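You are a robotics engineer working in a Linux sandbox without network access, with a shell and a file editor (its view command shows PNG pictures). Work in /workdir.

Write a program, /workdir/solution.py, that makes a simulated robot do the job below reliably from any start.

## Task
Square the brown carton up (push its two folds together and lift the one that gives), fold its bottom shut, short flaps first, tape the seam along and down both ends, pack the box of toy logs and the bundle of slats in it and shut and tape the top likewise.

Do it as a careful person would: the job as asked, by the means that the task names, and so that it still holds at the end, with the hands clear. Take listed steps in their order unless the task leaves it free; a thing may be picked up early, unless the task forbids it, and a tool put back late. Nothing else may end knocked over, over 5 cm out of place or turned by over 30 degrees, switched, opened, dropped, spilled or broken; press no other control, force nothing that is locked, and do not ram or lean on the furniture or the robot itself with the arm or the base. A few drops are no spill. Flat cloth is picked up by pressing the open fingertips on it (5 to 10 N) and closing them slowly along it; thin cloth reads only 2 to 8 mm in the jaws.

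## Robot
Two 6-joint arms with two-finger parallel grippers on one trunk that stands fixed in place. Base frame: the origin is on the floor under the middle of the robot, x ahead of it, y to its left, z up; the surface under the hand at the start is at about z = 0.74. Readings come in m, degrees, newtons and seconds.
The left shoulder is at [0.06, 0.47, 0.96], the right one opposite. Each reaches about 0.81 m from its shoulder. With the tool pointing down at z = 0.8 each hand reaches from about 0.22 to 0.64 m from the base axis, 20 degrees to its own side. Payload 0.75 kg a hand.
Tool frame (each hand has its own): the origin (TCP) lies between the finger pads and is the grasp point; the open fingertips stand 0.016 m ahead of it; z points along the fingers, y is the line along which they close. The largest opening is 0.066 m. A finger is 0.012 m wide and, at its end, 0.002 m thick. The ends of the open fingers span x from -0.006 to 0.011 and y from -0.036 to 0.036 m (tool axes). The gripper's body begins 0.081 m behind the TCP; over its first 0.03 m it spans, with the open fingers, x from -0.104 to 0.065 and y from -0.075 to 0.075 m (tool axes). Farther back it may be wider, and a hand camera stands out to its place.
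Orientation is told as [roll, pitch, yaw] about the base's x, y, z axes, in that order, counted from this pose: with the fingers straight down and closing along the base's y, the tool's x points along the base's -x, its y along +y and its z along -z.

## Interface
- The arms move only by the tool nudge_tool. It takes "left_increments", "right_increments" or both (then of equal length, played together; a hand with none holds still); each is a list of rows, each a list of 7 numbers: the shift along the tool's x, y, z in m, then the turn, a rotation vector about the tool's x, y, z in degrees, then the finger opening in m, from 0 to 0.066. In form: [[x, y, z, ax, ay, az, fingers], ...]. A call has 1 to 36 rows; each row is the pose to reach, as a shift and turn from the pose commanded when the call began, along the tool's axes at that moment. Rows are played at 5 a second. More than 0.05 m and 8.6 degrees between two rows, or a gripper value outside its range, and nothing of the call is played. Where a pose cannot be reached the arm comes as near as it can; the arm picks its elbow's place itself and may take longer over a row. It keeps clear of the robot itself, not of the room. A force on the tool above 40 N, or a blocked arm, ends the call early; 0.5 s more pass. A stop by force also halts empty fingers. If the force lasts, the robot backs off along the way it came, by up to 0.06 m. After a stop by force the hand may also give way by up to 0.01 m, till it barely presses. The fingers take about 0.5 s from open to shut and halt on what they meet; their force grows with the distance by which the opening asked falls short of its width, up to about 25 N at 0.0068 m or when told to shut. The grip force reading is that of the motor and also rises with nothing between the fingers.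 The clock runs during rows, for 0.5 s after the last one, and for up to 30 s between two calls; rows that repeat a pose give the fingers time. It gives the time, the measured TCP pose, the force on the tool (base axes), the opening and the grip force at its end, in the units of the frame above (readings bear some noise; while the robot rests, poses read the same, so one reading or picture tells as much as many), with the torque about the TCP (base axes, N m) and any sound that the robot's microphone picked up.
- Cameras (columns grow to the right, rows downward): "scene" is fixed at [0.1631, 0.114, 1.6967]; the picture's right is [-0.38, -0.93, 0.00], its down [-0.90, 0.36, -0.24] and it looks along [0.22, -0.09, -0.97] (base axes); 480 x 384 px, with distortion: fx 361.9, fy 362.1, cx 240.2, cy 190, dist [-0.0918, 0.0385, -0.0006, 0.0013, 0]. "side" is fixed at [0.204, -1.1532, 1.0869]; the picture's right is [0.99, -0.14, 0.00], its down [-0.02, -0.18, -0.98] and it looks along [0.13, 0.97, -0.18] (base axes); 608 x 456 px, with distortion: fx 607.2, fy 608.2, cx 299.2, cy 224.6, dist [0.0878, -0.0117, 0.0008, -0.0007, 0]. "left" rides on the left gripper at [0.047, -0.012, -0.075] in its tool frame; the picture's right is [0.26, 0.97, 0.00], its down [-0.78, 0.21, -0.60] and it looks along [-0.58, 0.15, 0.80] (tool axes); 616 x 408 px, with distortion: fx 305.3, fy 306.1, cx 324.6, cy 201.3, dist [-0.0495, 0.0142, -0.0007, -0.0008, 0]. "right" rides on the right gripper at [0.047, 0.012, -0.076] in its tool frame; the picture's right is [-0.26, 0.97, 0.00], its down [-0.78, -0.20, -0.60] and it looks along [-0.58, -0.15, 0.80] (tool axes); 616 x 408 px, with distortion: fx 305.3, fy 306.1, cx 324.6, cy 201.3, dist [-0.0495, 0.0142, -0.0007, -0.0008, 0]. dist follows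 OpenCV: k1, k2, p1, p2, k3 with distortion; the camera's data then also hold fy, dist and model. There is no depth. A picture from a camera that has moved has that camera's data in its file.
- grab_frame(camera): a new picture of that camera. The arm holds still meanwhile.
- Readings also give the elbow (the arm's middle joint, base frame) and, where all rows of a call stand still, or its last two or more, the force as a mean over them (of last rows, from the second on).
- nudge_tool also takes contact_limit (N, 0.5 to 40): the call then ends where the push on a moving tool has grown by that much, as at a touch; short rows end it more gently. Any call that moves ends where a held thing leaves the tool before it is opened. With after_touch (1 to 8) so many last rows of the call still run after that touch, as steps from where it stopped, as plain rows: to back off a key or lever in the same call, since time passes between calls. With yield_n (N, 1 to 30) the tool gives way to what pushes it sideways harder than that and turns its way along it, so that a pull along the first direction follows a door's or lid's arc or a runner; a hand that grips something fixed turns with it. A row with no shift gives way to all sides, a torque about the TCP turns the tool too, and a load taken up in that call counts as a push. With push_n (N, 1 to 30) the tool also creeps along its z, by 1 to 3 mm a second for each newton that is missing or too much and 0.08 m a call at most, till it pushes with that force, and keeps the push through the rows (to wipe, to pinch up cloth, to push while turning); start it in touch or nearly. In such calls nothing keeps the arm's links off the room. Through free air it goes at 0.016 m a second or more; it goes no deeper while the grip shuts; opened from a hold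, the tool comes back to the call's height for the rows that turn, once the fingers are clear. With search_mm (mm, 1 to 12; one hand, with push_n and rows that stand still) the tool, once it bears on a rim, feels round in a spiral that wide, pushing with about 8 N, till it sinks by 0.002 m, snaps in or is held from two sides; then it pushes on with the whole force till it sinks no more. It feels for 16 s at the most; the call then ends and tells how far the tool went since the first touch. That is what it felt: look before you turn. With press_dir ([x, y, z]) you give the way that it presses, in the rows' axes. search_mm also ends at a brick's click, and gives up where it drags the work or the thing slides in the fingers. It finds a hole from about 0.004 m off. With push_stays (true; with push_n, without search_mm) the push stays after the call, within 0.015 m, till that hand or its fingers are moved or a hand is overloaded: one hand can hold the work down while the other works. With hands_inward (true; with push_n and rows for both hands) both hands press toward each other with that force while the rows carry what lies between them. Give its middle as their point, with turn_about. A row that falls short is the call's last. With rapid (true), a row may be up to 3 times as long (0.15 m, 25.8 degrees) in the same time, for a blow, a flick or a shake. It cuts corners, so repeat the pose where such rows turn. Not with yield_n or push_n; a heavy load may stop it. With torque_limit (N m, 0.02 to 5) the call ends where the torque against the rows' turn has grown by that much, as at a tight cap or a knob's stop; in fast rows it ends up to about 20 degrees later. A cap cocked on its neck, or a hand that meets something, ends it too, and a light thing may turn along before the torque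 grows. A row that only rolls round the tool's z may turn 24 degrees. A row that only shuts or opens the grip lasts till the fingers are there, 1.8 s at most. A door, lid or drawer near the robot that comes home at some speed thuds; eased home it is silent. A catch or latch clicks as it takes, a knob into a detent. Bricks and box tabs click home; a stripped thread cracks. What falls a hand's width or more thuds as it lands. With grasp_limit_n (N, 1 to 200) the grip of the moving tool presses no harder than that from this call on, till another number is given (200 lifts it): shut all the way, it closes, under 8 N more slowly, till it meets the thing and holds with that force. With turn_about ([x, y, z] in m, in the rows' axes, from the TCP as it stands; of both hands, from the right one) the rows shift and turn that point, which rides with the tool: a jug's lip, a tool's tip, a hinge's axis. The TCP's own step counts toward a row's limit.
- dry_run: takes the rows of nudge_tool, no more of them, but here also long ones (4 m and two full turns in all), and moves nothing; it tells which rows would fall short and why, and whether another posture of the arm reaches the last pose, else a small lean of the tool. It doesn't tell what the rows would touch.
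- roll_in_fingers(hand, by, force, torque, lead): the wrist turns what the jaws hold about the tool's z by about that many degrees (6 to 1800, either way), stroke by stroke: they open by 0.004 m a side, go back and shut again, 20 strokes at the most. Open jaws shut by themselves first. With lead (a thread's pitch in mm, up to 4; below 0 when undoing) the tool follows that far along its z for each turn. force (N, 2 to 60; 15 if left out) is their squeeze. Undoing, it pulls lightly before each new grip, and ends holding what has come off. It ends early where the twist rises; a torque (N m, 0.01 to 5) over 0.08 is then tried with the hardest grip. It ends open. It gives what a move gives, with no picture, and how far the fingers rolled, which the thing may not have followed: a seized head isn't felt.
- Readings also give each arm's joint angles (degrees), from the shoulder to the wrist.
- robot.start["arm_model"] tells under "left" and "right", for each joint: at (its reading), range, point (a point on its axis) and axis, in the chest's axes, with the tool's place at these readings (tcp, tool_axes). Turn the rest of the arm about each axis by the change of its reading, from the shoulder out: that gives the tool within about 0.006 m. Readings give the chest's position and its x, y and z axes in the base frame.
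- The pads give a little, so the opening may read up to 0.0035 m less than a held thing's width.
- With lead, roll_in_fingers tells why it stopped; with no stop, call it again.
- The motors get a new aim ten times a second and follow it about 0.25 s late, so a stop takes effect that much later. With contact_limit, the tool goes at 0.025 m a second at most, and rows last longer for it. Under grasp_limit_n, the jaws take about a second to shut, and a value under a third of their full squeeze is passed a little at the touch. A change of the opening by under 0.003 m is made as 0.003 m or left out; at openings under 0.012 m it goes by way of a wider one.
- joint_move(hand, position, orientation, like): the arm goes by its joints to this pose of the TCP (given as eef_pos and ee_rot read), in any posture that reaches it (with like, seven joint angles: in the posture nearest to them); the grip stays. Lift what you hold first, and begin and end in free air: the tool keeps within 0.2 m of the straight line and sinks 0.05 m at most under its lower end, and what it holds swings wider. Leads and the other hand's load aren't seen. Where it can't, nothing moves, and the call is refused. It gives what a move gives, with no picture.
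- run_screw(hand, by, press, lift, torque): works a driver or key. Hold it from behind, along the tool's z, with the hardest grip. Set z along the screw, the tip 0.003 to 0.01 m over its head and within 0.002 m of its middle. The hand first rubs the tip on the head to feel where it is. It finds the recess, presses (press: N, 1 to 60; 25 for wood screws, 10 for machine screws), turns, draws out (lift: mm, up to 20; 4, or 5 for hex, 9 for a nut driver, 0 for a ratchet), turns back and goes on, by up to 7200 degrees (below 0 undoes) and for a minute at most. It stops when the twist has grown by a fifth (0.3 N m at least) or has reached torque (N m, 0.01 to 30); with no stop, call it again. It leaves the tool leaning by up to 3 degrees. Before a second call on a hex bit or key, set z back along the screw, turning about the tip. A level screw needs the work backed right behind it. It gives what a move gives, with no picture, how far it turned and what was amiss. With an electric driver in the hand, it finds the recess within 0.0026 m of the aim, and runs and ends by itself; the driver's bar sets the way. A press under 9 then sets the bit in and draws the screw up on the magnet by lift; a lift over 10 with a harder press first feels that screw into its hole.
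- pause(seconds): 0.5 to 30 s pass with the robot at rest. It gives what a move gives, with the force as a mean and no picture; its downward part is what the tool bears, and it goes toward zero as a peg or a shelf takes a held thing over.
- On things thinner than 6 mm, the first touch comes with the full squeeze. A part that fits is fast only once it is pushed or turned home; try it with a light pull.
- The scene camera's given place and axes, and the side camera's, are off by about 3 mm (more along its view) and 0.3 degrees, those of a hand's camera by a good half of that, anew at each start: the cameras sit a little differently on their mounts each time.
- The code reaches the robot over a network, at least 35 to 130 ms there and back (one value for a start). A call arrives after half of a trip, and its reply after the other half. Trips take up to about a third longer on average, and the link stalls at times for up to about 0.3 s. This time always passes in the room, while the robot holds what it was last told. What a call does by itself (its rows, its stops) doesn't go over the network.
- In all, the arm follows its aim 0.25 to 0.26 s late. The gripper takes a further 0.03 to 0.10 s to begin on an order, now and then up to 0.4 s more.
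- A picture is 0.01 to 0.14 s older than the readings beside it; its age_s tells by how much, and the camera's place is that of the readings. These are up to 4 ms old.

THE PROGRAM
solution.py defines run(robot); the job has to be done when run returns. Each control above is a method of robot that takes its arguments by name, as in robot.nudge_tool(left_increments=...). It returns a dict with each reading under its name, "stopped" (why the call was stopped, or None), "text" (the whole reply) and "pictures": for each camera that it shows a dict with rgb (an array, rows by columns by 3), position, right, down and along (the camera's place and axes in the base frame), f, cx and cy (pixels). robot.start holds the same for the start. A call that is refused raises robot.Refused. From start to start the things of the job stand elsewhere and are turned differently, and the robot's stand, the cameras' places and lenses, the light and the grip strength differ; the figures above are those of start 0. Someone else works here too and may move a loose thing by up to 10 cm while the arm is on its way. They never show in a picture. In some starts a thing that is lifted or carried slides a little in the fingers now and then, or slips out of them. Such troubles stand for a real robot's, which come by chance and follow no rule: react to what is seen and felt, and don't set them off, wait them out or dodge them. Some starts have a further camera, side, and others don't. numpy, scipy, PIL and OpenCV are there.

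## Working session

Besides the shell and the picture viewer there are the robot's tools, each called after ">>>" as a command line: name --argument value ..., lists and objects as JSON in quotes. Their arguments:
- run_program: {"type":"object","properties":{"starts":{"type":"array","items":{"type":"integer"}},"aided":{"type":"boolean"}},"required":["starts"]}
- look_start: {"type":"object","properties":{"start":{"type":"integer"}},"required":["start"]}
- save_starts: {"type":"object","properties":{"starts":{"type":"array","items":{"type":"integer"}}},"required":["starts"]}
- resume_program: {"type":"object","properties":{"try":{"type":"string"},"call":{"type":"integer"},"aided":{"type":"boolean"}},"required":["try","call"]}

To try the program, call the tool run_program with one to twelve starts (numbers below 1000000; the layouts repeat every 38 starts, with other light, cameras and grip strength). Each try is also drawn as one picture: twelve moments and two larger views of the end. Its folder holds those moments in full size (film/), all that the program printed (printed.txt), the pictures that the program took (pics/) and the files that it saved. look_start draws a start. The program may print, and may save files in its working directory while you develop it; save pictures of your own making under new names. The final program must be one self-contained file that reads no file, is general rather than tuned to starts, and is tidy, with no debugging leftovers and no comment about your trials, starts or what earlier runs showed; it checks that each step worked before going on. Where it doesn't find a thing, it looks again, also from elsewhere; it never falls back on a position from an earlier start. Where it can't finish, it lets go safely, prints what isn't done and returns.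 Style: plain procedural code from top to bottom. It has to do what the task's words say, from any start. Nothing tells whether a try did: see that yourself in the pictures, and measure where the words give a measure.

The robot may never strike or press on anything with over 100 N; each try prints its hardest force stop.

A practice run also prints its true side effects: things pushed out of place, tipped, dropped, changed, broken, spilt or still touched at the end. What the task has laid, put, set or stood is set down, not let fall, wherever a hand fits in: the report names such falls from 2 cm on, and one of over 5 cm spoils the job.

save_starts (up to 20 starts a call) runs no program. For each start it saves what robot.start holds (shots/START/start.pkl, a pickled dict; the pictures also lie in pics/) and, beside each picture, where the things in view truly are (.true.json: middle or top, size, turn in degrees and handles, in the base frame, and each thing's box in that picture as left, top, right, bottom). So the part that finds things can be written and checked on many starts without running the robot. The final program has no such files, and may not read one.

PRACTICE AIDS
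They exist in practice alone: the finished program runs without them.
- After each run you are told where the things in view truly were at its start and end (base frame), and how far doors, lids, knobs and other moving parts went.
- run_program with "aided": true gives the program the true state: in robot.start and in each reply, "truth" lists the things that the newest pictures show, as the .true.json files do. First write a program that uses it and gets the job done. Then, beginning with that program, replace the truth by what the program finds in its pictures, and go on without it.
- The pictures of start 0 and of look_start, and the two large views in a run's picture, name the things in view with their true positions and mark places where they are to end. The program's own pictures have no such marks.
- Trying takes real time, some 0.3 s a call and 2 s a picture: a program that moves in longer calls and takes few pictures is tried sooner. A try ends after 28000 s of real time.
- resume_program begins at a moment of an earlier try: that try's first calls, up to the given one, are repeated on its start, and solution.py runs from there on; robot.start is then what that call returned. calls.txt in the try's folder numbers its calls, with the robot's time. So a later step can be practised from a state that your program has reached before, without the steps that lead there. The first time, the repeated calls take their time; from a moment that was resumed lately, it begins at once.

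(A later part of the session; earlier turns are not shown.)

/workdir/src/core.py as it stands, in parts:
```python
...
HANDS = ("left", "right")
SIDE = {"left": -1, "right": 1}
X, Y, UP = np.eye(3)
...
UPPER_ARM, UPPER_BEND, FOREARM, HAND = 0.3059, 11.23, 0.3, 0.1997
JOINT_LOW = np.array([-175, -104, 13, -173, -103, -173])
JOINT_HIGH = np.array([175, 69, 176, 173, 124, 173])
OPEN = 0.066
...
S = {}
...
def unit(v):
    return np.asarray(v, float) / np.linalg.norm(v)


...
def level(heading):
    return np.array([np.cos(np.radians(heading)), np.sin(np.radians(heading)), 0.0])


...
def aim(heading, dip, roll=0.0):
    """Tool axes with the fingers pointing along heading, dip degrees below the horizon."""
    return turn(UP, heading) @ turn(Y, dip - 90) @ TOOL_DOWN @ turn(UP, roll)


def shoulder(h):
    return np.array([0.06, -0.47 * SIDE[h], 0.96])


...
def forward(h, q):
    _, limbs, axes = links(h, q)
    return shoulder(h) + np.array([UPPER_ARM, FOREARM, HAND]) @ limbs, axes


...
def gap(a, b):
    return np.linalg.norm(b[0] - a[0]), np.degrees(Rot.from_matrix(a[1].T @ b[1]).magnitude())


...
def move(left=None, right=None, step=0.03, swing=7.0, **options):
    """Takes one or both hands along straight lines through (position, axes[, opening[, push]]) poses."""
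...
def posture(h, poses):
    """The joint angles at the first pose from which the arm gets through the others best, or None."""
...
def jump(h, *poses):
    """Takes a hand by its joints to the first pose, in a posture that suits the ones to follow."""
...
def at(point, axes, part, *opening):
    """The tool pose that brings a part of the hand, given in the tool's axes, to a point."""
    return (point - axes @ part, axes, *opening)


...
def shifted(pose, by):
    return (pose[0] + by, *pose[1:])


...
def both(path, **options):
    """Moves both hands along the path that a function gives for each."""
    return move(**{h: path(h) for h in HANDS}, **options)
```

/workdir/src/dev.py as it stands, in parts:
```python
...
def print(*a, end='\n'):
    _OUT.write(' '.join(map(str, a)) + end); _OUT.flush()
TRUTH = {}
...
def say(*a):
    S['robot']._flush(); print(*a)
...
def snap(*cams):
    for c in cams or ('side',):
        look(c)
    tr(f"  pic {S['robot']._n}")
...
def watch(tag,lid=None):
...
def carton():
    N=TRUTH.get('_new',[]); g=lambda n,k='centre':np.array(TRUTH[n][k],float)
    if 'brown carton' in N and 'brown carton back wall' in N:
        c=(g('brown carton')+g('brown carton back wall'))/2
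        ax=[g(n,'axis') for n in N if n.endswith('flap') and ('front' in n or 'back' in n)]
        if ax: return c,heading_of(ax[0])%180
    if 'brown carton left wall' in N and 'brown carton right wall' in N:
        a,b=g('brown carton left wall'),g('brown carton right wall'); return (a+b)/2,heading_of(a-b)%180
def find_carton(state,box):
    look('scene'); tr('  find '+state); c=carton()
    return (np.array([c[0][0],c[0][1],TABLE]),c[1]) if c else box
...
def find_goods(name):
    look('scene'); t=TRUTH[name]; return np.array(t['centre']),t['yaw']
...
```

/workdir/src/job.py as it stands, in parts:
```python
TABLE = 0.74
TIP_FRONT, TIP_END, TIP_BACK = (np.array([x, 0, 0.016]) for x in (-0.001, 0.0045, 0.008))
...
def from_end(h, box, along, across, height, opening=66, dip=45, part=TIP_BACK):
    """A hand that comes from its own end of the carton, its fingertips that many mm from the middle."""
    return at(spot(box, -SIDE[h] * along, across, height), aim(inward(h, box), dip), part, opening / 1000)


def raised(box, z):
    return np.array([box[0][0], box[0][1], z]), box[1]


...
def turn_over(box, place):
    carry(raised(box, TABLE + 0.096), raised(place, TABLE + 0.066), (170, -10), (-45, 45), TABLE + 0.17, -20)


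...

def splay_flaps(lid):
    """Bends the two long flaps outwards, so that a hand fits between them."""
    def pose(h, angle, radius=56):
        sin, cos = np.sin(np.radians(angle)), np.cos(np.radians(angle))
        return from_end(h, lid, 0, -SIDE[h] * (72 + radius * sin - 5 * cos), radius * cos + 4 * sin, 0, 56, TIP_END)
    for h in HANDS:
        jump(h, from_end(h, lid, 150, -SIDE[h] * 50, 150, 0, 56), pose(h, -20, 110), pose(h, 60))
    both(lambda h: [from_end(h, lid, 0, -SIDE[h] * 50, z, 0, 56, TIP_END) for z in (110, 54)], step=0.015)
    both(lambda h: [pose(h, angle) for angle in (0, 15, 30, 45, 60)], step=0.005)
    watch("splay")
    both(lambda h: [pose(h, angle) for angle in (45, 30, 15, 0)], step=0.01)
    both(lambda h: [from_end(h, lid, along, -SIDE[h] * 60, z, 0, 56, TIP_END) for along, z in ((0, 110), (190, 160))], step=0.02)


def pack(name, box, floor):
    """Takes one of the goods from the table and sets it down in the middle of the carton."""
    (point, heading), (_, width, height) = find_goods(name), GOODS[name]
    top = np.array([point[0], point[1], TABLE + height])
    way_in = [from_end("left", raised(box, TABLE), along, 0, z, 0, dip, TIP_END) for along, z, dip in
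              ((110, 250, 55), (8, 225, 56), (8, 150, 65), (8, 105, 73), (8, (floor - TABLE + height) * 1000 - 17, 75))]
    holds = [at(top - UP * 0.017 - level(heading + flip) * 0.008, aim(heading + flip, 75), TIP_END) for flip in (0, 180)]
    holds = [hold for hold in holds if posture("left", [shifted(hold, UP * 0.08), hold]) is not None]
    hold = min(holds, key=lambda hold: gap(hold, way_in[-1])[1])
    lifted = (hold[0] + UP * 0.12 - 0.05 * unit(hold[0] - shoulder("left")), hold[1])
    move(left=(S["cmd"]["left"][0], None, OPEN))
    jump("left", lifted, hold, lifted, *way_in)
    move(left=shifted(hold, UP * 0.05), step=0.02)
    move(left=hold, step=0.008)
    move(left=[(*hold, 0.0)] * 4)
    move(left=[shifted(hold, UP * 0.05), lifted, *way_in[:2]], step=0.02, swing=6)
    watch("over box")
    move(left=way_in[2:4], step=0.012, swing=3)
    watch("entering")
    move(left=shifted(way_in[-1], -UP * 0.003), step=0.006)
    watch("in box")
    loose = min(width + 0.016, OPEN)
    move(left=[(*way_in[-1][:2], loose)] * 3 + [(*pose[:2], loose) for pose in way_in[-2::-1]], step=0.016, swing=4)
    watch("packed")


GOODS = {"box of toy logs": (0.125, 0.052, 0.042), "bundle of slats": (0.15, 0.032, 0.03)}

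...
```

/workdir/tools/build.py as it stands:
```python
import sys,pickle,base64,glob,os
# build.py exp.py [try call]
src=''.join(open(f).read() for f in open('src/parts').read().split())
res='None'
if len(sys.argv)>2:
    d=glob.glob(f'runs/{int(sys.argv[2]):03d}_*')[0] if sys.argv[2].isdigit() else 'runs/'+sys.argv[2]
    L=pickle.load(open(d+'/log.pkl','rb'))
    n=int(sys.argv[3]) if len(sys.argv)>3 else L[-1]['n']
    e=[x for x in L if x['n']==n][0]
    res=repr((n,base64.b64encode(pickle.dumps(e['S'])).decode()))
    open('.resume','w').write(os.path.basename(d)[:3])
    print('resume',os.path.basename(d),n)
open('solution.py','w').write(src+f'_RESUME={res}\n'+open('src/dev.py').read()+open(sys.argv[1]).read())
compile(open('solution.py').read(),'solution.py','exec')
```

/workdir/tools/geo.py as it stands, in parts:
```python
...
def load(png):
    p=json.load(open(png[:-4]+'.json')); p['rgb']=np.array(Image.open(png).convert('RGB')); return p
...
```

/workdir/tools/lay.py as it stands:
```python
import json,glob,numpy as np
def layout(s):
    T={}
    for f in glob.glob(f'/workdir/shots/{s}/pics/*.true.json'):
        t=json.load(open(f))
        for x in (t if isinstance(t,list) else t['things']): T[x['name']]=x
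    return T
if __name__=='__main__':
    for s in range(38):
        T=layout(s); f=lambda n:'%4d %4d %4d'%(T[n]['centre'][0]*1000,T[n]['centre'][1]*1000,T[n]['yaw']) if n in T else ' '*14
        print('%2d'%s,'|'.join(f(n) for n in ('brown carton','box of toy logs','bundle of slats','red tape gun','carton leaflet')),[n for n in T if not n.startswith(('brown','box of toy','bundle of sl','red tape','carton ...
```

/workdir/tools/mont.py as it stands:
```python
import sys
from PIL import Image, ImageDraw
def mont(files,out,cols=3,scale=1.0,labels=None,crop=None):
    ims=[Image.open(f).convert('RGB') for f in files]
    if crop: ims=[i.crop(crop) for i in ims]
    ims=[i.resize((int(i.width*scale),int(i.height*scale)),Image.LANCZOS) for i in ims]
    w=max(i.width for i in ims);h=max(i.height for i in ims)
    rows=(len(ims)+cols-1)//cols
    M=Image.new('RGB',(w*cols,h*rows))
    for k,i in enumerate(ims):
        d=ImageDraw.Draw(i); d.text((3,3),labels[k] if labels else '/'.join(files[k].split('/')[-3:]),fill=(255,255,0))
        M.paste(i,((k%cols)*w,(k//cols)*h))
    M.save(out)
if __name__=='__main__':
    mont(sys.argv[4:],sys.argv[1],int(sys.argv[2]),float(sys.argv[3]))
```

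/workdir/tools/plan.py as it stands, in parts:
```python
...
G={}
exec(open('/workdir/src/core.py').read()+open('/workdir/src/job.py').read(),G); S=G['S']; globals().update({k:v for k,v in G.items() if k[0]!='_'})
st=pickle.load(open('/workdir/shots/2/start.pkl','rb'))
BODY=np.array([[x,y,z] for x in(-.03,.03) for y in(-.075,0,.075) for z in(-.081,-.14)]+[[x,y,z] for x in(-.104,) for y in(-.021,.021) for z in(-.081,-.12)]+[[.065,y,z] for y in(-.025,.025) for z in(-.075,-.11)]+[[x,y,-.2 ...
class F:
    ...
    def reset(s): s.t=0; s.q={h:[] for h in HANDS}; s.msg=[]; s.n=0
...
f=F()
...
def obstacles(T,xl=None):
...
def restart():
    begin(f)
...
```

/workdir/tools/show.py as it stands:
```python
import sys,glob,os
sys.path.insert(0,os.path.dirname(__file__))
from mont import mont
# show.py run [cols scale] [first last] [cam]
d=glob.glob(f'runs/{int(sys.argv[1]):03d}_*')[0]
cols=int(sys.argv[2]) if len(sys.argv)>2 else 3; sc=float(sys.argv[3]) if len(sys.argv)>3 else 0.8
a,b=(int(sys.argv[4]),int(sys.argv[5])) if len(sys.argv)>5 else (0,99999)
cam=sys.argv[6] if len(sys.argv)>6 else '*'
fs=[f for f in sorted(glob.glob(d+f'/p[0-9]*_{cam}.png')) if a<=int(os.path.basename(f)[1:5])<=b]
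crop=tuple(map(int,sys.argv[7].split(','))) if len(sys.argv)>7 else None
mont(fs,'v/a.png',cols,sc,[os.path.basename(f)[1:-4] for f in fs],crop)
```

```bash
cd /workdir && cat runs/055_start2/log.txt; python3 tools/show.py 55 3 0.7 0 999
```

```text
#99 t199 | l [271 -18 1022] e[-2 -1 13] a1.2 F[0 -1 4] w66.1
#100 t202 | r [447 -256 1010] e[-2 0 6] a1.2 F[-12 -2 -2] w66.1
#101 t204 | l [271 -17 849] e[-2 0 0] a0.3 F[1 -2 3] w0.0 | r [448 -255 845] e[-1 1 1] a0.1 F[3 1 4] w66.1
#102 t206 | l [289 -42 841] e[-7 4 -8] a1.4 F[-14 22  6] w0.0 | r [437 -241 844] e[10 -14  0] a2.2 F[20 -10 -4] w66.1
  pic 103 clamped ft=1 lw=91 | C[ 361 -138  856] y126
#104 t209 | l [287 -44 912] e[-8  3 -12] a2.0 F[-9 13 -6] w0.0 | r [436 -242 916] e[9 -15 -2] a2.2 F[6 -11 -5] w66.1
  pic 105 lifted ft=1 lw=91 | C[ 359 -138  928] y126
#106 t214 | l [339 -17 910] e[0  8 -13] a1.8 F[-13 24 -1] w0.0 | r [424 -252 915] e[12 -17  4] a2.8 F[-2 -18  6] w66.1
  pic 107 half ft=1 lw=91 | C[ 360 -138  910] y109
#108 t220 | l [313 -37 914] e[-8  2 -10] a1.6 F[-7 10 0] w0.0 | r [464 -228 921] e[11 -17 -4] a1.8 F[21 -8 -2] w66.1
  pic 109 turned ft=1 lw=91 | C[ 395 -126  879] y130
#110 t224 | l [309 -38 813] e[-12  1 -6] a2.1 F[-12 17  6] w0.0 | r [464 -225 821] e[10 -15  0] a1.9 F[11 -10  4] w66.1
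#111 t225 | l [297 -11 819] e[0 -1 -1] a0.2 F[6 -7 -5] w0.0 | r [477 -238 820] e[0 1 0] a0.2 F[-11 -1  2] w66.1
#112 t228 | l [286  2 1018] e[-1 1 -1] a0.1 F[0 1 -5] w0.0 | r [486 -251 1019] e[-1 -1 -1] a0.4 F[-1 1 -4] w66.1
  pic 114 ft=1 lw=91 | C[ 393 -118  787] y131
```

View /workdir/v/a.png

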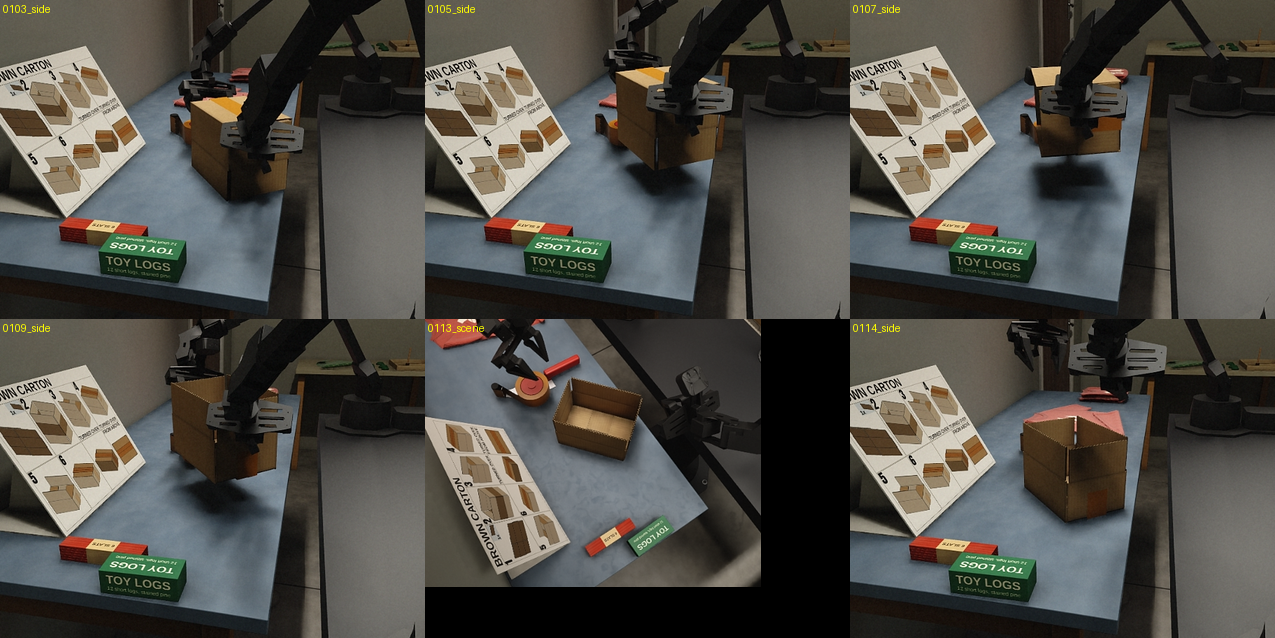

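```bash
cd /workdir && python3 - <<'E'
s=open('src/job.py').read()
s=s.replace('''for angle in (0, 15, 30, 45, 60)], step=0.005)''','''for angle in (0, 15, 32)], step=0.005)''').replace('for angle in (45, 30, 15, 0)]','for angle in (15, -10)]').replace('pose(h, 60))','pose(h, 32))')
open('src/job.py','w').write(s)
E
cat > exp/g3.py <<'E'
def experiment():
    global WATCH
    WATCH='scene'
    splay_flaps((np.array([0.393,-0.118,0.832]),131))
    snap('scene','side')
E
python3 tools/build.py exp/g3.py 55 114 && python3 tools/fake.py
```

```text
resume 055_start2 114
fake time 16 ok
left [ 53.   2.  55. -10.  41.   3.] [ 61.  47. 104.  -3.  45.  16.]
right [   8.   15.   65.   33.   67. -118.] [  31.   30.  108.   41.  104. -113.]
```

>>> resume_program --try "055_start2" --call 114 --aided true

```text
start 2: the program ran to its end; ended at 244 s after 9 calls; force stops 0; side effects: none; picture: runs/056_start2/film.png
truly, at the start (base frame, m): brown carton middle [0.437, -0.01, 0.742], turned -90.0 degrees; box of toy logs middle [0.446, 0.238, 0.761], turned 2.0 degrees; brown carton inside top [0.397, -0.01, 0.813], turned -90.0 degrees; bundle of slats middle [0.542, 0.18, 0.755], turned 0.0 degrees; brown carton front bottom flap middle [0.356, -0.01, 0.742], turned to 0.0 degrees (shut 90.0, open 0.0); brown carton left bottom flap middle [0.36, 0.025, 0.748], turned to 0.0 degrees (shut 90.0, open 0.0); brown carton back bottom flap middle [0.356, -0.15, 0.751], turned to 0.0 degrees (shut 90.0, open 0.0); brown carton left wall middle [0.437, 0.025, 0.748], turned to 2.0 degrees (shut 90.0, open 0.0); brown carton back wall middle [0.437, -0.15, 0.751], turned to 178.0 degrees (shut 90.0, open 0.0); brown carton left top flap middle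 [0.514, 0.025, 0.748], turned to 0.0 degrees (shut 90.0, open 0.0); brown carton front top flap middle [0.518, -0.01, 0.742], turned to 0.0 degrees (shut 90.0, open 0.0); brown carton back top flap middle [0.518, -0.15, 0.751], turned to 0.0 degrees (shut 90.0, open 0.0); red tape gun middle [0.456, -0.364, 0.769], turned 0.0 degrees; carton leaflet middle [0.741, -0.08, 0.873], turned -90.0 degrees
truly, at the end (base frame, m): brown carton middle [0.451, -0.072, 0.787], turned -51.0 degrees; box of toy logs middle [0.446, 0.238, 0.761], turned 2.0 degrees; brown carton inside top [0.396, -0.117, 0.748], turned -51.0 degrees; bundle of slats middle [0.542, 0.18, 0.755], turned 0.0 degrees; brown carton left top flap middle [0.327, -0.034, 0.865], turned to -0.0 degrees (shut 90.0, open 0.0); brown carton right top flap middle [0.462, -0.199, 0.865], turned to -0.0 degrees (shut 90.0, open 0.0); brown carton back top flap middle [0.334, -0.164, 0.868], turned to -8.7 degrees (shut 90.0, open 0.0); brown carton left wall middle [0.327, -0.034, 0.787], turned to 91.0 degrees (shut 90.0, open 0.0); brown carton right wall middle [0.462, -0.199, 0.787], turned to 91.0 degrees (shut 90.0, open 0.0); brown carton front top flap middle [0.454, -0.069, 0.869], turned to -6.1 degrees (shut 90.0, open 0.0); red tape gun middle [0.458, -0.361, 0.769], turned -1.0 degrees; brown carton left bottom flap middle [0.349, -0.062, 0.746], turned to 89.8 degrees (shut 90.0, open 0.0); brown carton back wall middle [0.338, -0.161, 0.787], turned to 89.0 degrees (shut 90.0, open 0.0); brown carton right bottom flap middle [0.44, -0.171, 0.746], turned to 89.8 degrees (shut 90.0, open 0.0); brown carton back bottom flap middle [0.366, -0.138, 0.742], turned to 90.0 degrees (shut 90.0, open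 0.0); brown carton front bottom flap middle [0.424, -0.094, 0.742], turned to 90.1 degrees (shut 90.0, open 0.0)
truly, parts that move: brown carton front bottom flap turns from 90 (shut) to 0 (open) degrees: 0 at the start, 0 to 90.2 on the way, 90.1 at the end; brown carton left bottom flap turns from 90 (shut) to 0 (open) degrees: 0 at the start, 0 to 89.9 on the way, 89.8 at the end; brown carton back bottom flap turns from 90 (shut) to 0 (open) degrees: 0 at the start, 0 to 90.2 on the way, 90 at the end; brown carton left wall turns from 90 (shut) to 0 (open) degrees: 2 at the start, 2 to 91 on the way, 91 at the end; brown carton back wall turns from 90 (shut) to 0 (open) degrees: 178 at the start, 89 to 178 on the way, 89 at the end; brown carton left top flap turns from 90 (shut) to 0 (open) degrees: 0 at the start, 0 to 0 on the way, -0 at the end; brown carton front top flap turns from 90 (shut) to 0 (open) degrees: 0 at the start, -19.5 to 1.3 on the way, -6.1 at the end; brown carton back top flap turns from 90 (shut) to 0 (open) degrees: 0 at the start, -24.7 to 0 on the way, -8.7 at the end
```

```bash
cd /workdir && cat runs/056_start2/log.txt; python3 tools/show.py 56 3 0.7 0 999
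```

```text
#115 t230 | l [331  32 1006] e[0 3 7] a0.7 F[-5 9 -3] w0.0
#116 t231 | r [458 -265 994] e[2 0 -6] a0.9 F[14 3 1] w66.1
#117 t235 | l [428 -82 903] e[1 -1 1] a0.2 F[2 -3 3] w0.0 | r [358 -154 903] e[-1 1 1] a0.1 F[2 1 3] w0.0
#118 t237 | l [451 -61 902] e[-12 -11  5] a1.4 F[6 -18  0] w0.0 | r [325 -183 900] e[2 3 3] a1.1 F[12 10 -1] w0.0
  pic 119 splay bt=-25 ft=-20 lw=91 | C[ 392 -118  787] y130
#120 t239 | l [433 -76 901] e[0 0 -1] a0.2 F[-8 14 0] w0.0 | r [352 -160 903] e[-1 0 1] a0.2 F[-9 -5 -1] w0.0
#121 t243 | l [310  69 1007] e[-1 0 -1] a0.1 F[6 -8 1] w0.0 | r [475 -305 1007] e[-1 0 0] a0.3 F[-13 -1 -3] w0.0
  pic 123 bt=-9 ft=-6 lw=91 | C[ 394 -116  787] y129
```

View /workdir/v/a.png

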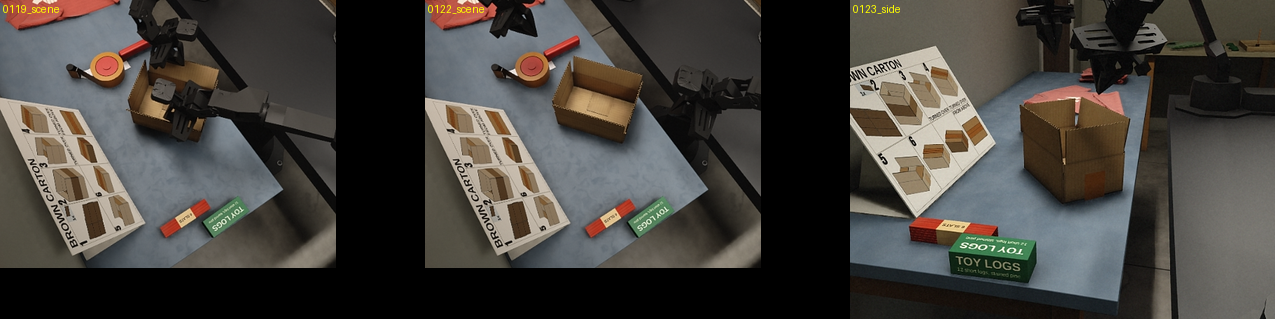

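```bash
cd /workdir && cat > tools/goods.py <<'E'
from lay import *
import json
fr=json.load(open('/workdir/tools/front.json'))
for s in range(38):
    T=layout(s); o='%2d'%s
    for n in ('box of toy logs','bundle of slats'):
        if n in T:
            c=np.array(T[n]['centre']); d=c[:2]-[.06,.47]; rad=np.degrees(np.arctan2(d[1],d[0]))
            o+=' | %3d %3d y%4d D%3d rel%4d'%(c[0]*1000,c[1]*1000,T[n]['yaw'],np.linalg.norm(d)*1000,(T[n]['yaw']-rad+90)%180-90)
        else: o+=' | '+' '*26
    t=T['brown carton']; o+=' | C %3d %4d %4d'%(t['centre'][0]*1000,t['centre'][1]*1000,t['yaw']%180)
    t=T.get('carton leaflet'); 
    if t: o+=' | L %3d %4d %4d'%(t['centre'][0]*1000,t['centre'][1]*1000,t['yaw']%180)
    print(o,fr[str(s)] if isinstance(fr,dict) else fr[s])
E
cd tools && python3 goods.py; python3 -c "
from lay import *
T=layout(2)
for n in ('box of toy logs','bundle of slats','carton leaflet','brown carton inside'): print(T[n])
print([ (k) for k in T])
"
```

```text
 0 | 342 185 y  74 D400 rel -60 | 563 203 y 174 D569 rel  21 | C 377  -25   95 | L 663  -61   96 [0.2, 0.276]
 1 | 373 138 y -25 D456 rel  21 | 550 123 y  -3 D600 rel  32 | C 351  -58   96 | L 702 -135   95 [0.244, 0.19]
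 2 | 446 238 y   2 D450 rel  33 | 542 180 y   0 D562 rel  31 | C 437  -10   90 | L 741  -80   90 [0.25, 0.27]
 3 | 330 129 y 106 D434 rel -22 | 581 163 y-160 D604 rel  50 | C 437  -60   90 [0.248, 0.228]
 4 | 419 133 y-147 D492 rel  76 | 667 146 y 178 D688 rel  26 | C 465  -77   75 | L 741 -130   90 [0.248, 0.216]
 5 | 320 132 y 108 D426 rel -19 | 465 156 y -12 D512 rel  25 | C 414  -74   90 [0.242, 0.228]
 6 | 338 179 y-152 D402 rel  74 | 580 220 y-156 D576 rel  49 | C 366  -28   97 | L 616  -67   88 [0.22, 0.27]
 7 | 344 132 y 112 D441 rel -18 | 537 120 y -79 D591 rel -42 | C 453 -109   79 [0.242, 0.16]
 8 | 619 177 y   2 D631 rel  29 | 558  -3 y -79 D686 rel -35 | C 390  -14   89 | L 741 -130   90 [0.254, 0.22]
 9 | 404 237 y   0 D415 rel  34 | 434 170 y   3 D479 rel  41 | C 470  -34   97 | L 715  -38   96 [0.25, 0.268]
10 | 408 164 y-151 D463 rel  70 | 603 158 y   6 D626 rel  35 | C 487  -60   90 [0.296, 0.216]
{'name': 'box of toy logs', 'centre': [0.446, 0.238, 0.761], 'size': [0.125, 0.052, 0.042], 'yaw': 2.0, 'tilt': 0, 'foot_top_z': [0.74, 0.782], 'box': [284, 54, 351, 169]}
{'name': 'bundle of slats', 'centre': [0.542, 0.18, 0.755], 'size': [0.15, 0.032, 0.03], 'yaw': 0.0, 'tilt': 0, 'foot_top_z': [0.74, 0.77], 'box': [236, 108, 280, 214]}
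{'name': 'carton leaflet', 'centre': [0.741, -0.08, 0.873], 'size': [0.42, 0.193, 0.265], 'yaw': -90.0, 'tilt': 0, 'foot_top_z': [0.74, 1.005], 'box': [-4, 200, 219, 423]}
{'name': 'brown carton inside', 'top': [0.397, -0.01, 0.813], 'size': [0.198, 0.128], 'yaw': -90.0}
['brown carton', 'box of toy logs', 'brown carton inside', 'bundle of slats', 'brown carton front bottom flap', 'brown carton left bottom flap', 'brown carton back bottom flap', 'brown carton left wall', 'brown carton back wall', 'brown carton left top flap', 'brown carton front top flap', 'brown carton back top flap', 'red tape gun', 'carton leaflet']Traceback (most recent call last):
  File "/workdir/tools/goods.py", line 11, in <module>
    t=T['brown carton']; o+=' | C %3d %4d %4d'%(t['centre'][0]*1000,t['centre'][1]*1000,t['yaw']%180)
      ~^^^^^^^^^^^^^^^^
KeyError: 'brown carton'
```

```bash
cd /workdir/tools && sed -i "s/t=T\['brown carton'\]; o+=/t=T.get('brown carton',dict(centre=[0,0],yaw=0)); o+=/" goods.py && python3 goods.py | tail -27
```

```text
11 | 345 126 y 167 D446 rel  37 | 512 115 y -60 D574 rel -21 | C   0    0    0 [0.244, 0.226]
12 | 308 143 y 113 D410 rel -14 | 601 161 y-162 D623 rel  47 | C 437  -60   90 [0.252, 0.218]
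13 | 394 123 y -18 D481 rel  28 | 588 141 y-156 D622 rel  55 | C 422  -73  101 [0.25, 0.22]
14 | 338 101 y 156 D462 rel  29 | 568 156 y 167 D597 rel  18 | C   0    0    0 [0.254, 0.222]
15 | 375 195 y 173 D418 rel  34 | 575 217 y 176 D573 rel  22 | C 370    5  117 | L 685  -37   95 [0.244, 0.27]
16 | 380 140 y  64 D459 rel -70 | 563 175 y  -4 D583 rel  26 | C 379  -50   89 | L 668 -151   89 [0.252, 0.228]
17 | 345 134 y 147 D440 rel  16 | 504 153 y 151 D545 rel   6 | C 366  -71  120 [0.246, 0.228]
18 | 351 155 y -19 D428 rel  28 | 510 150 y-150 D552 rel  65 | C 428  -45   63 [0.24, 0.222]
19 | 338 125 y  75 D443 rel -53 | 486 120 y -25 D551 rel  14 | C 445  -86  104 | L 748 -158   90 [0.252, 0.168]
20 | 428 179 y  10 D469 rel  48 | 567 250 y   0 D552 rel  23 | C 474  -14   73 [0.3, 0.272]
21 | 324 134 y 106 D427 rel -22 | 511 116 y 173 D573 rel  31 | C 409  -95   68 [0.244, 0.218]
22 | 373 108 y  23 D478 rel  72 | 569 150 y  -1 D601 rel  31 | C 394 -119   95 [0.246, 0.22]
23 | 336 201 y  15 D385 rel  59 | 505 199 y-165 D521 rel  46 | C 459   27   95 | L 730    4   89 [0.246, 0.282]
24 | 316 128 y   1 D427 rel  54 | 542 130 y   0 D589 rel  35 | C 437  -60   90 [0.244, 0.164]
25 | 330 110 y  14 D450 rel  67 | 510 156 y  17 D548 rel  51 | C   0    0    0 | L 745 -126   89 [0.246, 0.146]
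26 | 389 152 y-119 D457 rel -74 | 561 147 y -42 D596 rel  -9 | C 437  -60   90 [0.258, 0.228]
27 | 414 138 y -17 D485 rel  26 | 581 147 y-163 D613 rel  48 | C 371  -78   88 [0.242, 0.218]
28 | 391 114 y   5 D486 rel  52 | 544 119 y-123 D597 rel -87 | C 379  -77   89 [0.244, 0.218]
29 | 479 252 y -80 D472 rel -52 | 576 104 y -83 D632 rel -47 | C   0    0    0 | L 736  -11   94 [0.248, 0.326]
30 | 340 246 y -84 D358 rel -45 | 508 219 y 123 D513 rel -27 | C 470   -3   76 [0.258, 0.318]
31 | 367 130 y   0 D458 rel  47 | 522 156 y   6 D558 rel  40 | C 437  -60   90 [0.254, 0.218]
32 | 397 136 y 109 D474 rel -26 | 575 123 y -20 D620 rel  13 | C   0    0    0 [0.35, 0.22]
33 | 444 103 y 157 D531 rel  20 | 643 160 y  32 D660 rel  60 | C 422  -94   69 [0.244, 0.226]
34 | 335 148 y   7 D423 rel  56 | 499 132 y  35 D554 rel  72 | C 448  -68   89 [0.25, 0.222]
35 | 415 152 y -59 D476 rel -17 | 637 129 y  51 D670 rel  81 | C 416  -83   95 [0.25, 0.174]
36 | 388 241 y -43 D400 rel  -8 | 554 267 y -27 D534 rel  -4 | C 437   40   90 [0.246, 0.32]
37 | 383 118 y 106 D477 rel -26 | 518 118 y  33 D577 rel  70 | C   0    0    0 [0.252, 0.222]
```

```bash
cd /workdir && python3 - <<'E'
s=open('src/job.py').read()
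old=s[s.index('def splay_flaps'):s.index('GOODS = {')]
new='''def splay_flaps(lid):
    """Bends the two long flaps outwards, so that a hand fits between them."""
    def pose(h, angle, radius=56, newtons=0):
        sin, cos = np.sin(np.radians(angle)), np.cos(np.radians(angle))
        return (*from_end(h, lid, 0, -SIDE[h] * (72 + radius * sin - 5 * cos), radius * cos + 4 * sin, 0, 56, TIP_END),
                -SIDE[h] * newtons * level(lid[1] - 90))
    for h in HANDS:
        jump(h, from_end(h, lid, 150, -SIDE[h] * 50, 150, 0, 56), pose(h, -20, 110), pose(h, 45))
    both(lambda h: [from_end(h, lid, 0, -SIDE[h] * 50, z, 0, 56, TIP_END) for z in (110, 54)], step=0.015)
    both(lambda h: [pose(h, 0), *(pose(h, angle, 56, 4) for angle in (15, 30, 43))], step=0.005)
    watch("splay")
    both(lambda h: [pose(h, angle) for angle in (25, -5)], step=0.01)
    both(lambda h: [from_end(h, lid, along, -SIDE[h] * 60, z, 0, 56, TIP_END) for along, z in ((0, 110), (190, 160))], step=0.02)


def pack(name, box, floor):
    """Takes one of the goods from the table and sets it down in the carton."""
    (point, heading), (_, width, height) = find_goods(name), GOODS[name]
    rest = (floor - TABLE + height) * 1000 - 18
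    way_in = [from_end("left", raised(box, TABLE), along, 0, z, 0, 59, TIP_END) for along, z in
              ((110, 215), (30, 205), (-24, 140), (-24, rest + 25), (-24, rest))]
    grip = np.array([point[0], point[1], TABLE + height - 0.018])
    holds = [at(grip + level(heading + flip) * 0.004, aim(heading + flip, 59), TIP_END) for flip in (0, 180)]
    holds = [hold for hold in holds if posture("left", [shifted(hold, UP * 0.08), hold]) is not None]
    hold = min(holds, key=lambda hold: gap(hold, way_in[-1])[1])
    lifted = (hold[0] + UP * 0.15 - 0.04 * unit(hold[0] - shoulder("left")), hold[1])
    move(left=(S["cmd"]["left"][0], None, OPEN))
    jump("left", lifted, hold, lifted, *way_in)
    move(left=shifted(hold, UP * 0.05), step=0.02)
    move(left=hold, step=0.008)
    move(left=[(*hold, 0.0)] * 4)
    move(left=[shifted(hold, UP * 0.05), lifted, *way_in[:2]], step=0.02, swing=6)
    watch("over box")
    move(left=way_in[2:4], step=0.012, swing=3)
    watch("entering")
    move(left=shifted(way_in[-1], -UP * 0.003), step=0.006)
    watch("in box")
    loose = min(width + 0.016, OPEN)
    move(left=[(*way_in[-1][:2], loose)] * 3 + [(*pose[:2], loose) for pose in way_in[-2::-1]], step=0.016, swing=4)
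    watch("packed")


'''
open('src/job.py','w').write(s.replace(old,new))
E
cat > tools/place.py <<'E'
from plan import *
import io,contextlib
T=layout(2); ob=obstacles(T,0.6)
G['find_goods']=lambda n:(np.array(T[n]['centre']),T[n]['yaw'])
gun=(np.array(T['red tape gun']['handles'][0]),0)
def marg(fn,*a):
    f.reset()
    try: fn(*a)
    except G['Unfinished'] as e: return dict(fail=-99)
    r={}
    for h in HANDS:
        if not f.q[h]: continue
        q=np.array(f.q[h]); P=[forward(h,x) for x in q]; pts=np.concatenate([p+BODY@R.T for p,R in P])
        r[h[0]+'span']=606-1000*max(np.linalg.norm(p-HAND*R[:,2]-shoulder(h)) for p,R in P)
        r[h[0]+'room']=2*np.minimum(q-JOINT_LOW,JOINT_HIGH-q).min(); r[h[0]+'q5']=3*np.abs(q[:,4]).min()
        r[h[0]+'deck']=np.maximum(pts[:,0]-0.175,pts[:,2]-0.83).min()*1000
    return r
def worst(r): k=min(r,key=r.get); return '%s%3.0f'%(k.ljust(6),r[k])
if __name__=='__main__':
  for x in (0.365,0.395):
    for yaw in (126,132,138,144):
        for y in (-0.09,-0.11,-0.13):
            place=(np.array([x,y,0.74]),yaw); o=f'{x} {y} {yaw}:'
            for top in (0.902,0.83):
                restart(); lid=raised(place,top)
                r=marg(fold_short_flaps,lid,12); r2=marg(fold_long_flaps,lid); o+=' fold '+worst({k:min(r.get(k,99),r2.get(k,99)) for k in {**r,**r2}})
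                marg(take_gun,gun); o+=' tape '+worst(marg(tape_seam,lid))+' |'
            restart(); o+=' pack '+worst(marg(pack,'box of toy logs',place,0.748))
            print(o)
E
cd tools && python3 place.py
```

```text
0.365 -0.09 126: fold lq5    38 tape fail  -99 | fold lq5     8 tape fail  -99 | pack lroom  26
0.365 -0.11 126: fold lq5    44 tape fail  -99 | fold lq5    14 tape rspan   7 | pack lroom  17
0.365 -0.13 126: fold rroom  44 tape rspan  12 | fold lq5    21 tape rspan  27 | pack lroom   5
0.365 -0.09 132: fold rroom  33 tape rspan   6 | fold lq5    28 tape rspan  21 | pack lroom  26
0.365 -0.11 132: fold rroom  32 tape rspan  25 | fold lq5    32 tape lq5    35 | pack lroom  16
0.365 -0.13 132: fold rroom  31 tape rspan  45 | fold ldeck  37 tape lq5    42 | pack lroom   3
0.365 -0.09 138: fold rspan  11 tape rspan  24 | fold rspan  31 tape lq5    34 | pack lroom  24
0.365 -0.11 138: fold rroom  16 tape rspan  26 | fold ldeck  35 tape rroom  39 | pack lroom  14
0.365 -0.13 138: fold rroom  15 tape rspan  28 | fold ldeck  35 tape rroom  39 | pack lroom   0
0.365 -0.09 144: fold fail  -99 tape fail  -99 | fold fail  -99 tape rroom  19 | pack lroom  22
0.365 -0.11 144: fold fail  -99 tape fail  -99 | fold rspan  11 tape rroom  20 | pack lroom  12
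0.365 -0.13 144: fold fail  -99 tape rspan   2 | fold rspan  16 tape rroom  20 | pack fail  -99
0.395 -0.09 126: fold rroom  39 tape fail  -99 | fold lq5     9 tape fail  -99 | pack lroom  19
0.395 -0.11 126: fold rroom  37 tape fail  -99 | fold lq5    16 tape rspan   7 | pack lroom   8
0.395 -0.13 126: fold rroom  36 tape rspan  12 | fold lq5    23 tape rspan  27 | pack fail  -99
0.395 -0.09 132: fold rspan  11 tape rspan   7 | fold lq5    22 tape rspan  22 | pack lroom  18
0.395 -0.11 132: fold rspan  16 tape rspan  27 | fold lq5    28 tape rroom  37 | pack lroom   7
0.395 -0.13 132: fold rroom  19 tape rspan  31 | fold lq5    34 tape lroom  35 | pack fail  -99
0.395 -0.09 138: fold fail  -99 tape fail  -99 | fold fail  -99 tape rroom  25 | pack lroom  17
0.395 -0.11 138: fold fail  -99 tape rspan   2 | fold rspan   9 tape rroom  25 | pack lroom   5
0.395 -0.13 138: fold fail  -99 tape rspan   4 | fold rspan  13 tape rroom  24 | pack fail  -99
0.395 -0.09 144: fold fail  -99 tape fail  -99 | fold fail  -99 tape fail  -99 | pack lroom  15
0.395 -0.11 144: fold fail  -99 tape fail  -99 | fold fail  -99 tape fail  -99 | pack lroom   2
0.395 -0.13 144: fold fail  -99 tape fail  -99 | fold fail  -99 tape fail  -99 | pack fail  -99
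```

```bash
cd /workdir && cat > exp/g4.py <<'E'
def experiment():
    global WATCH
    WATCH=None
    box=(np.array([0.357,-0.135,TABLE]),128); place=(np.array([0.366,-0.10,TABLE]),133)
    turn_over(box,place)
    box=find_carton('open',place) if 'fake' not in __import__('os').getcwd() else place
    WATCH='scene'
    splay_flaps(raised(box,0.832))
    box=find_carton('open',place) if 'fake' not in __import__('os').getcwd() else place
    WATCH='side'
    pack('box of toy logs',box,0.748)
    say(TRUTH['box of toy logs'])
    pack('bundle of slats',box,0.790)
    snap('scene')
    say(TRUTH['bundle of slats'],TRUTH['box of toy logs'])
E
python3 tools/build.py exp/g4.py 51 98 && python3 tools/fake.py
```

```text
resume 051_start2 98
fake time 95 ok
left [  37.   -3.   52.  -62.   23. -141.] [ 69.  60. 117. 113.  53.  96.]
right [   7.   14.   61.   34.   65. -139.] [ 35.  46. 112.  84. 102.  55.]
```

>>> resume_program --try "051_start2" --call 98 --aided true

```text
start 2: the program ran to its end; ended at 295 s after 48 calls; force stops 4, the hardest at 41 N; side effects: none; picture: runs/057_start2/film.png
truly, at the start (base frame, m): brown carton middle [0.437, -0.01, 0.742], turned -90.0 degrees; box of toy logs middle [0.446, 0.238, 0.761], turned 2.0 degrees; brown carton inside top [0.397, -0.01, 0.813], turned -90.0 degrees; bundle of slats middle [0.542, 0.18, 0.755], turned 0.0 degrees; brown carton front bottom flap middle [0.356, -0.01, 0.742], turned to 0.0 degrees (shut 90.0, open 0.0); brown carton left bottom flap middle [0.36, 0.025, 0.748], turned to 0.0 degrees (shut 90.0, open 0.0); brown carton back bottom flap middle [0.356, -0.15, 0.751], turned to 0.0 degrees (shut 90.0, open 0.0); brown carton left wall middle [0.437,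 0.025, 0.748], turned to 2.0 degrees (shut 90.0, open 0.0); brown carton back wall middle [0.437, -0.15, 0.751], turned to 178.0 degrees (shut 90.0, open 0.0); brown carton left top flap middle [0.514, 0.025, 0.748], turned to 0.0 degrees (shut 90.0, open 0.0); brown carton front top flap middle [0.518, -0.01, 0.742], turned to 0.0 degrees (shut 90.0, open 0.0); brown carton back top flap middle [0.518, -0.15, 0.751], turned to 0.0 degrees (shut 90.0, open 0.0); red tape gun middle [0.456, -0.364, 0.769], turned 0.0 degrees; carton leaflet middle [0.741, -0.08, 0.873], turned -90.0 degrees
truly, at the end (base frame, m): brown carton middle [0.35, -0.159, 0.742], turned -51.0 degrees; box of toy logs middle [0.517, 0.029, 0.761], turned -41.0 degrees; bundle of slats middle [0.343, -0.144, 0.902], turned -52.0 degrees; brown carton left wall middle [0.281, -0.075, 0.814], turned to 90.6 degrees (shut 90.0, open 0.0); brown carton back wall middle [0.348, -0.157, 0.885], turned to 89.4 degrees (shut 90.0, open 0.0); brown carton left top flap middle [0.342, -0.027, 0.814], turned to 1.3 degrees (shut 90.0, open 0.0); brown carton left bottom flap middle [0.272, -0.129, 0.814], turned to 89.7 degrees (shut 90.0, open 0.0); brown carton back top flap middle [0.411, -0.106, 0.884], turned to 1.5 degrees (shut 90.0, open 0.0); brown carton back bottom flap middle [0.313, -0.186, 0.85], turned to 89.9 degrees (shut 90.0, open 0.0); brown carton right wall middle [0.417, -0.241, 0.814], turned to 90.6 degrees (shut 90.0, open 0.0); brown carton right bottom flap middle [0.362, -0.24, 0.813], turned to 89.7 degrees (shut 90.0, open 0.0); brown carton right top flap middle [0.476, -0.191, 0.813], turned to 1.3 degrees (shut 90.0, open 0.0); red tape gun middle [0.458, -0.361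, 0.769], turned -1.0 degrees; brown carton front bottom flap middle [0.314, -0.187, 0.777], turned to 90.0 degrees (shut 90.0, open 0.0); brown carton front top flap middle [0.413, -0.107, 0.743], turned to 1.3 degrees (shut 90.0, open 0.0); carton leaflet middle [0.741, -0.08, 0.873], turned -90.0 degrees
truly, parts that move: brown carton front bottom flap turns from 90 (shut) to 0 (open) degrees: 0 at the start, 0 to 90.2 on the way, 90 at the end; brown carton left bottom flap turns from 90 (shut) to 0 (open) degrees: 0 at the start, 0 to 89.9 on the way, 89.7 at the end; brown carton back bottom flap turns from 90 (shut) to 0 (open) degrees: 0 at the start, 0 to 90.2 on the way, 89.9 at the end; brown carton left wall turns from 90 (shut) to 0 (open) degrees: 2 at the start, 2 to 91 on the way, 90.6 at the end; brown carton back wall turns from 90 (shut) to 0 (open) degrees: 178 at the start, 89 to 178 on the way, 89.4 at the end; brown carton left top flap turns from 90 (shut) to 0 (open) degrees: 0 at the start, 0 to 1.4 on the way, 1.3 at the end; brown carton front top flap turns from 90 (shut) to 0 (open) degrees: 0 at the start, 0 to 5.7 on the way, 1.3 at the end; brown carton back top flap turns from 90 (shut) to 0 (open) degrees: 0 at the start, -0.2 to 4.4 on the way, 1.5 at the end
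```

```bash
cd /workdir && tail -n +9 runs/057_start2/log.txt; python3 tools/show.py 57 4 0.55 0 999
```

```text
#107 t225 | l [273 10 819] e[0 0 0] a0.2 F[5 -6 -5] w0.0 | r [464 -207 820] e[0 1 0] a0.1 F[-11 -2  2] w66.1
#108 t227 | l [261  22 1018] e[-1 1 -1] a0.2 F[0 0 -5] w0.0 | r [474 -221 1019] e[0 -1 -1] a0.3 F[-1 1 -4] w66.1
  find open lt=1 rt=1 ft=1 lw=91 | C[ 338 -124  814] y131
#110 t230 | l [277  27 1006] e[0 3 6] a0.8 F[-2 8 -3] w0.0
#111 t231 | r [402 -271 996] e[3 1 -4] a0.7 F[12 2 1] w66.1
#112 t234 | l [374 -89 906] e[1 -1 4] a0.3 F[1 -3 8] w0.0 | r [303 -159 904] e[-1 1 2] a0.3 F[1 -1 7] w0.0
#113 t238 | l [422 -49 898] e[5 2 6] a0.9 F[3 -8 5] w0.0 | r [259 -199 889] e[-2 -2 -2] a0.5 F[8 5 -3] w0.0
  pic 114 splay bt=4 lt=1 rt=1 ft=6 lw=91 | C[ 350 -113  818] y130
#115 t239 | l [384 -80 905] e[2 0 2] a0.3 F[-6 14 0] w0.0 | r [294 -169 904] e[-1 -1 1] a0.2 F[-7 -5 0] w0.0
#116 t243 | l [259  62 1008] e[2 -1 0] a0.2 F[3 -8 1] w0.0 | r [420 -311 1008] e[0 0 0] a0.2 F[-10 -1 -2] w0.0
  find open lt=1 bt=2 rt=1 ft=1 lw=91 | C[ 328 -129  814] y129
#119 t244 | l [258  63 1007] e[1 0 -1] a0.0 F[3 -8 0] w65.9
#120 t245 | l [415 253 955] e[1 -4 10] a1.4 F[1 -1 3] w65.9
#121 t247 | l [445 238 831] e[0 0 1] a0.3 F[-5 4 2] w65.9
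#122 t249 | l [445 239 780] e[0 1 0] a0.3 F[0 0 4] w65.9
#123 t251 | l [446 239 780] e[0 1 0] a0.2 F[-1 0 4] w50.6
#124 t258 | l [305 -101 958] e[-1 2 -3] a0.5 F[-6 14 -4] w50.6
  pic 125 over box bt=2 lt=1 rt=1 ft=1 lw=91 | C[ 328 -129  814] y129
#126 t262 | l [350 -161 907] e[0 0 0] a0.1 F[-5 11 -1] w50.6 stopped in row 15 (left hand): the force on the tool passed its limit at 41 N (the readings are from after the stop); the commanded pose is now the measured one
  pic 127 entering bt=2 lt=1 rt=1 ft=1 lw=91 | C[ 352 -167  814] y129
#128 t266 | l [353 -167 907] e[0 0 0] a0.1 F[0 -1 2] w50.6 stopped in row 18 (left hand): the force on the tool passed its limit at 40 N (the readings are from after the stop); the commanded pose is now the measured one
  pic 129 in box bt=2 lt=1 rt=1 ft=1 lw=91 | C[ 354 -172  814] y129
#130 t268 | l [347 -171 906] e[1 0 0] a0.2 F[1 -3 4] w65.5 stopped in row 9 (left hand): the force on the tool passed its limit at 40 N (the readings are from after the stop); the commanded pose is now the measured one
  pic 131 packed bt=2 lt=1 rt=1 ft=1 lw=91 | C[ 354 -172  814] y129
{'name': 'box of toy logs', 'centre': [0.351, -0.164, 0.908], 'size': [0.125, 0.052, 0.042], 'yaw': -52.0, 'tilt': 0, 'foot_top_z': [0.887, 0.929]}
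#133 t269 | l [347 -172 907] e[1 -1 2] a0.4 F[0 -1 -4] w65.7
#134 t271 | l [510 197 924] e[0 -2 -7] a0.6 F[9 -7 -1] w65.5 heard: thud
#135 t273 | l [542 180 819] e[0 0 1] a0.2 F[-8 6 2] w65.5
#136 t275 | l [543 180 769] e[1 0 1] a0.4 F[-7 4 4] w65.5
#137 t277 | l [545 179 769] e[3 -1 1] a0.6 F[-1 1 3] w31.5
#138 t284 | l [306 -100 959] e[0 2 -2] a0.2 F[-5 14 -3] w31.5
  pic 139 over box bt=2 lt=1 rt=1 ft=1 lw=91 | C[ 354 -172  814] y129
#140 t287 | l [347 -157 906] e[7 -12 63] a6.4 F[-1 -2 30] w31.5
  pic 141 entering bt=2 lt=1 rt=1 ft=1 lw=91 | C[ 354 -172  814] y129
#142 t289 | l [350 -161 906] e[0 0 -1] a0.1 F[-4 7 -1] w31.5 stopped in row 5 (left hand): the force on the tool passed its limit at 40 N (the readings are from after the stop); the commanded pose is now the measured one
  pic 143 in box bt=2 lt=1 rt=1 ft=1 lw=91 | C[ 355 -172  814] y129
#144 t294 | l [255 -42 986] e[0 -1 15] a2.0 F[3 -12  0] w48.2
  pic 145 packed lt=1 bt=2 rt=1 ft=1 lw=91 | C[ 349 -158  814] y129
  pic 146 lt=1 bt=2 rt=1 ft=1 lw=91 | C[ 349 -158  814] y129
{'name': 'bundle of slats', 'centre': [0.343, -0.144, 0.902], 'size': [0.15, 0.032, 0.03], 'yaw': -52.0, 'tilt': 0, 'foot_top_z': [0.887, 0.918]} {'name': 'box of toy logs', 'centre': [0.517, 0.029, 0.761], 'size': [0.125, 0.052, 0.042], 'yaw': -41.0, 'tilt': 0, 'foot_top_z': [0.74, 0.782]}
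```

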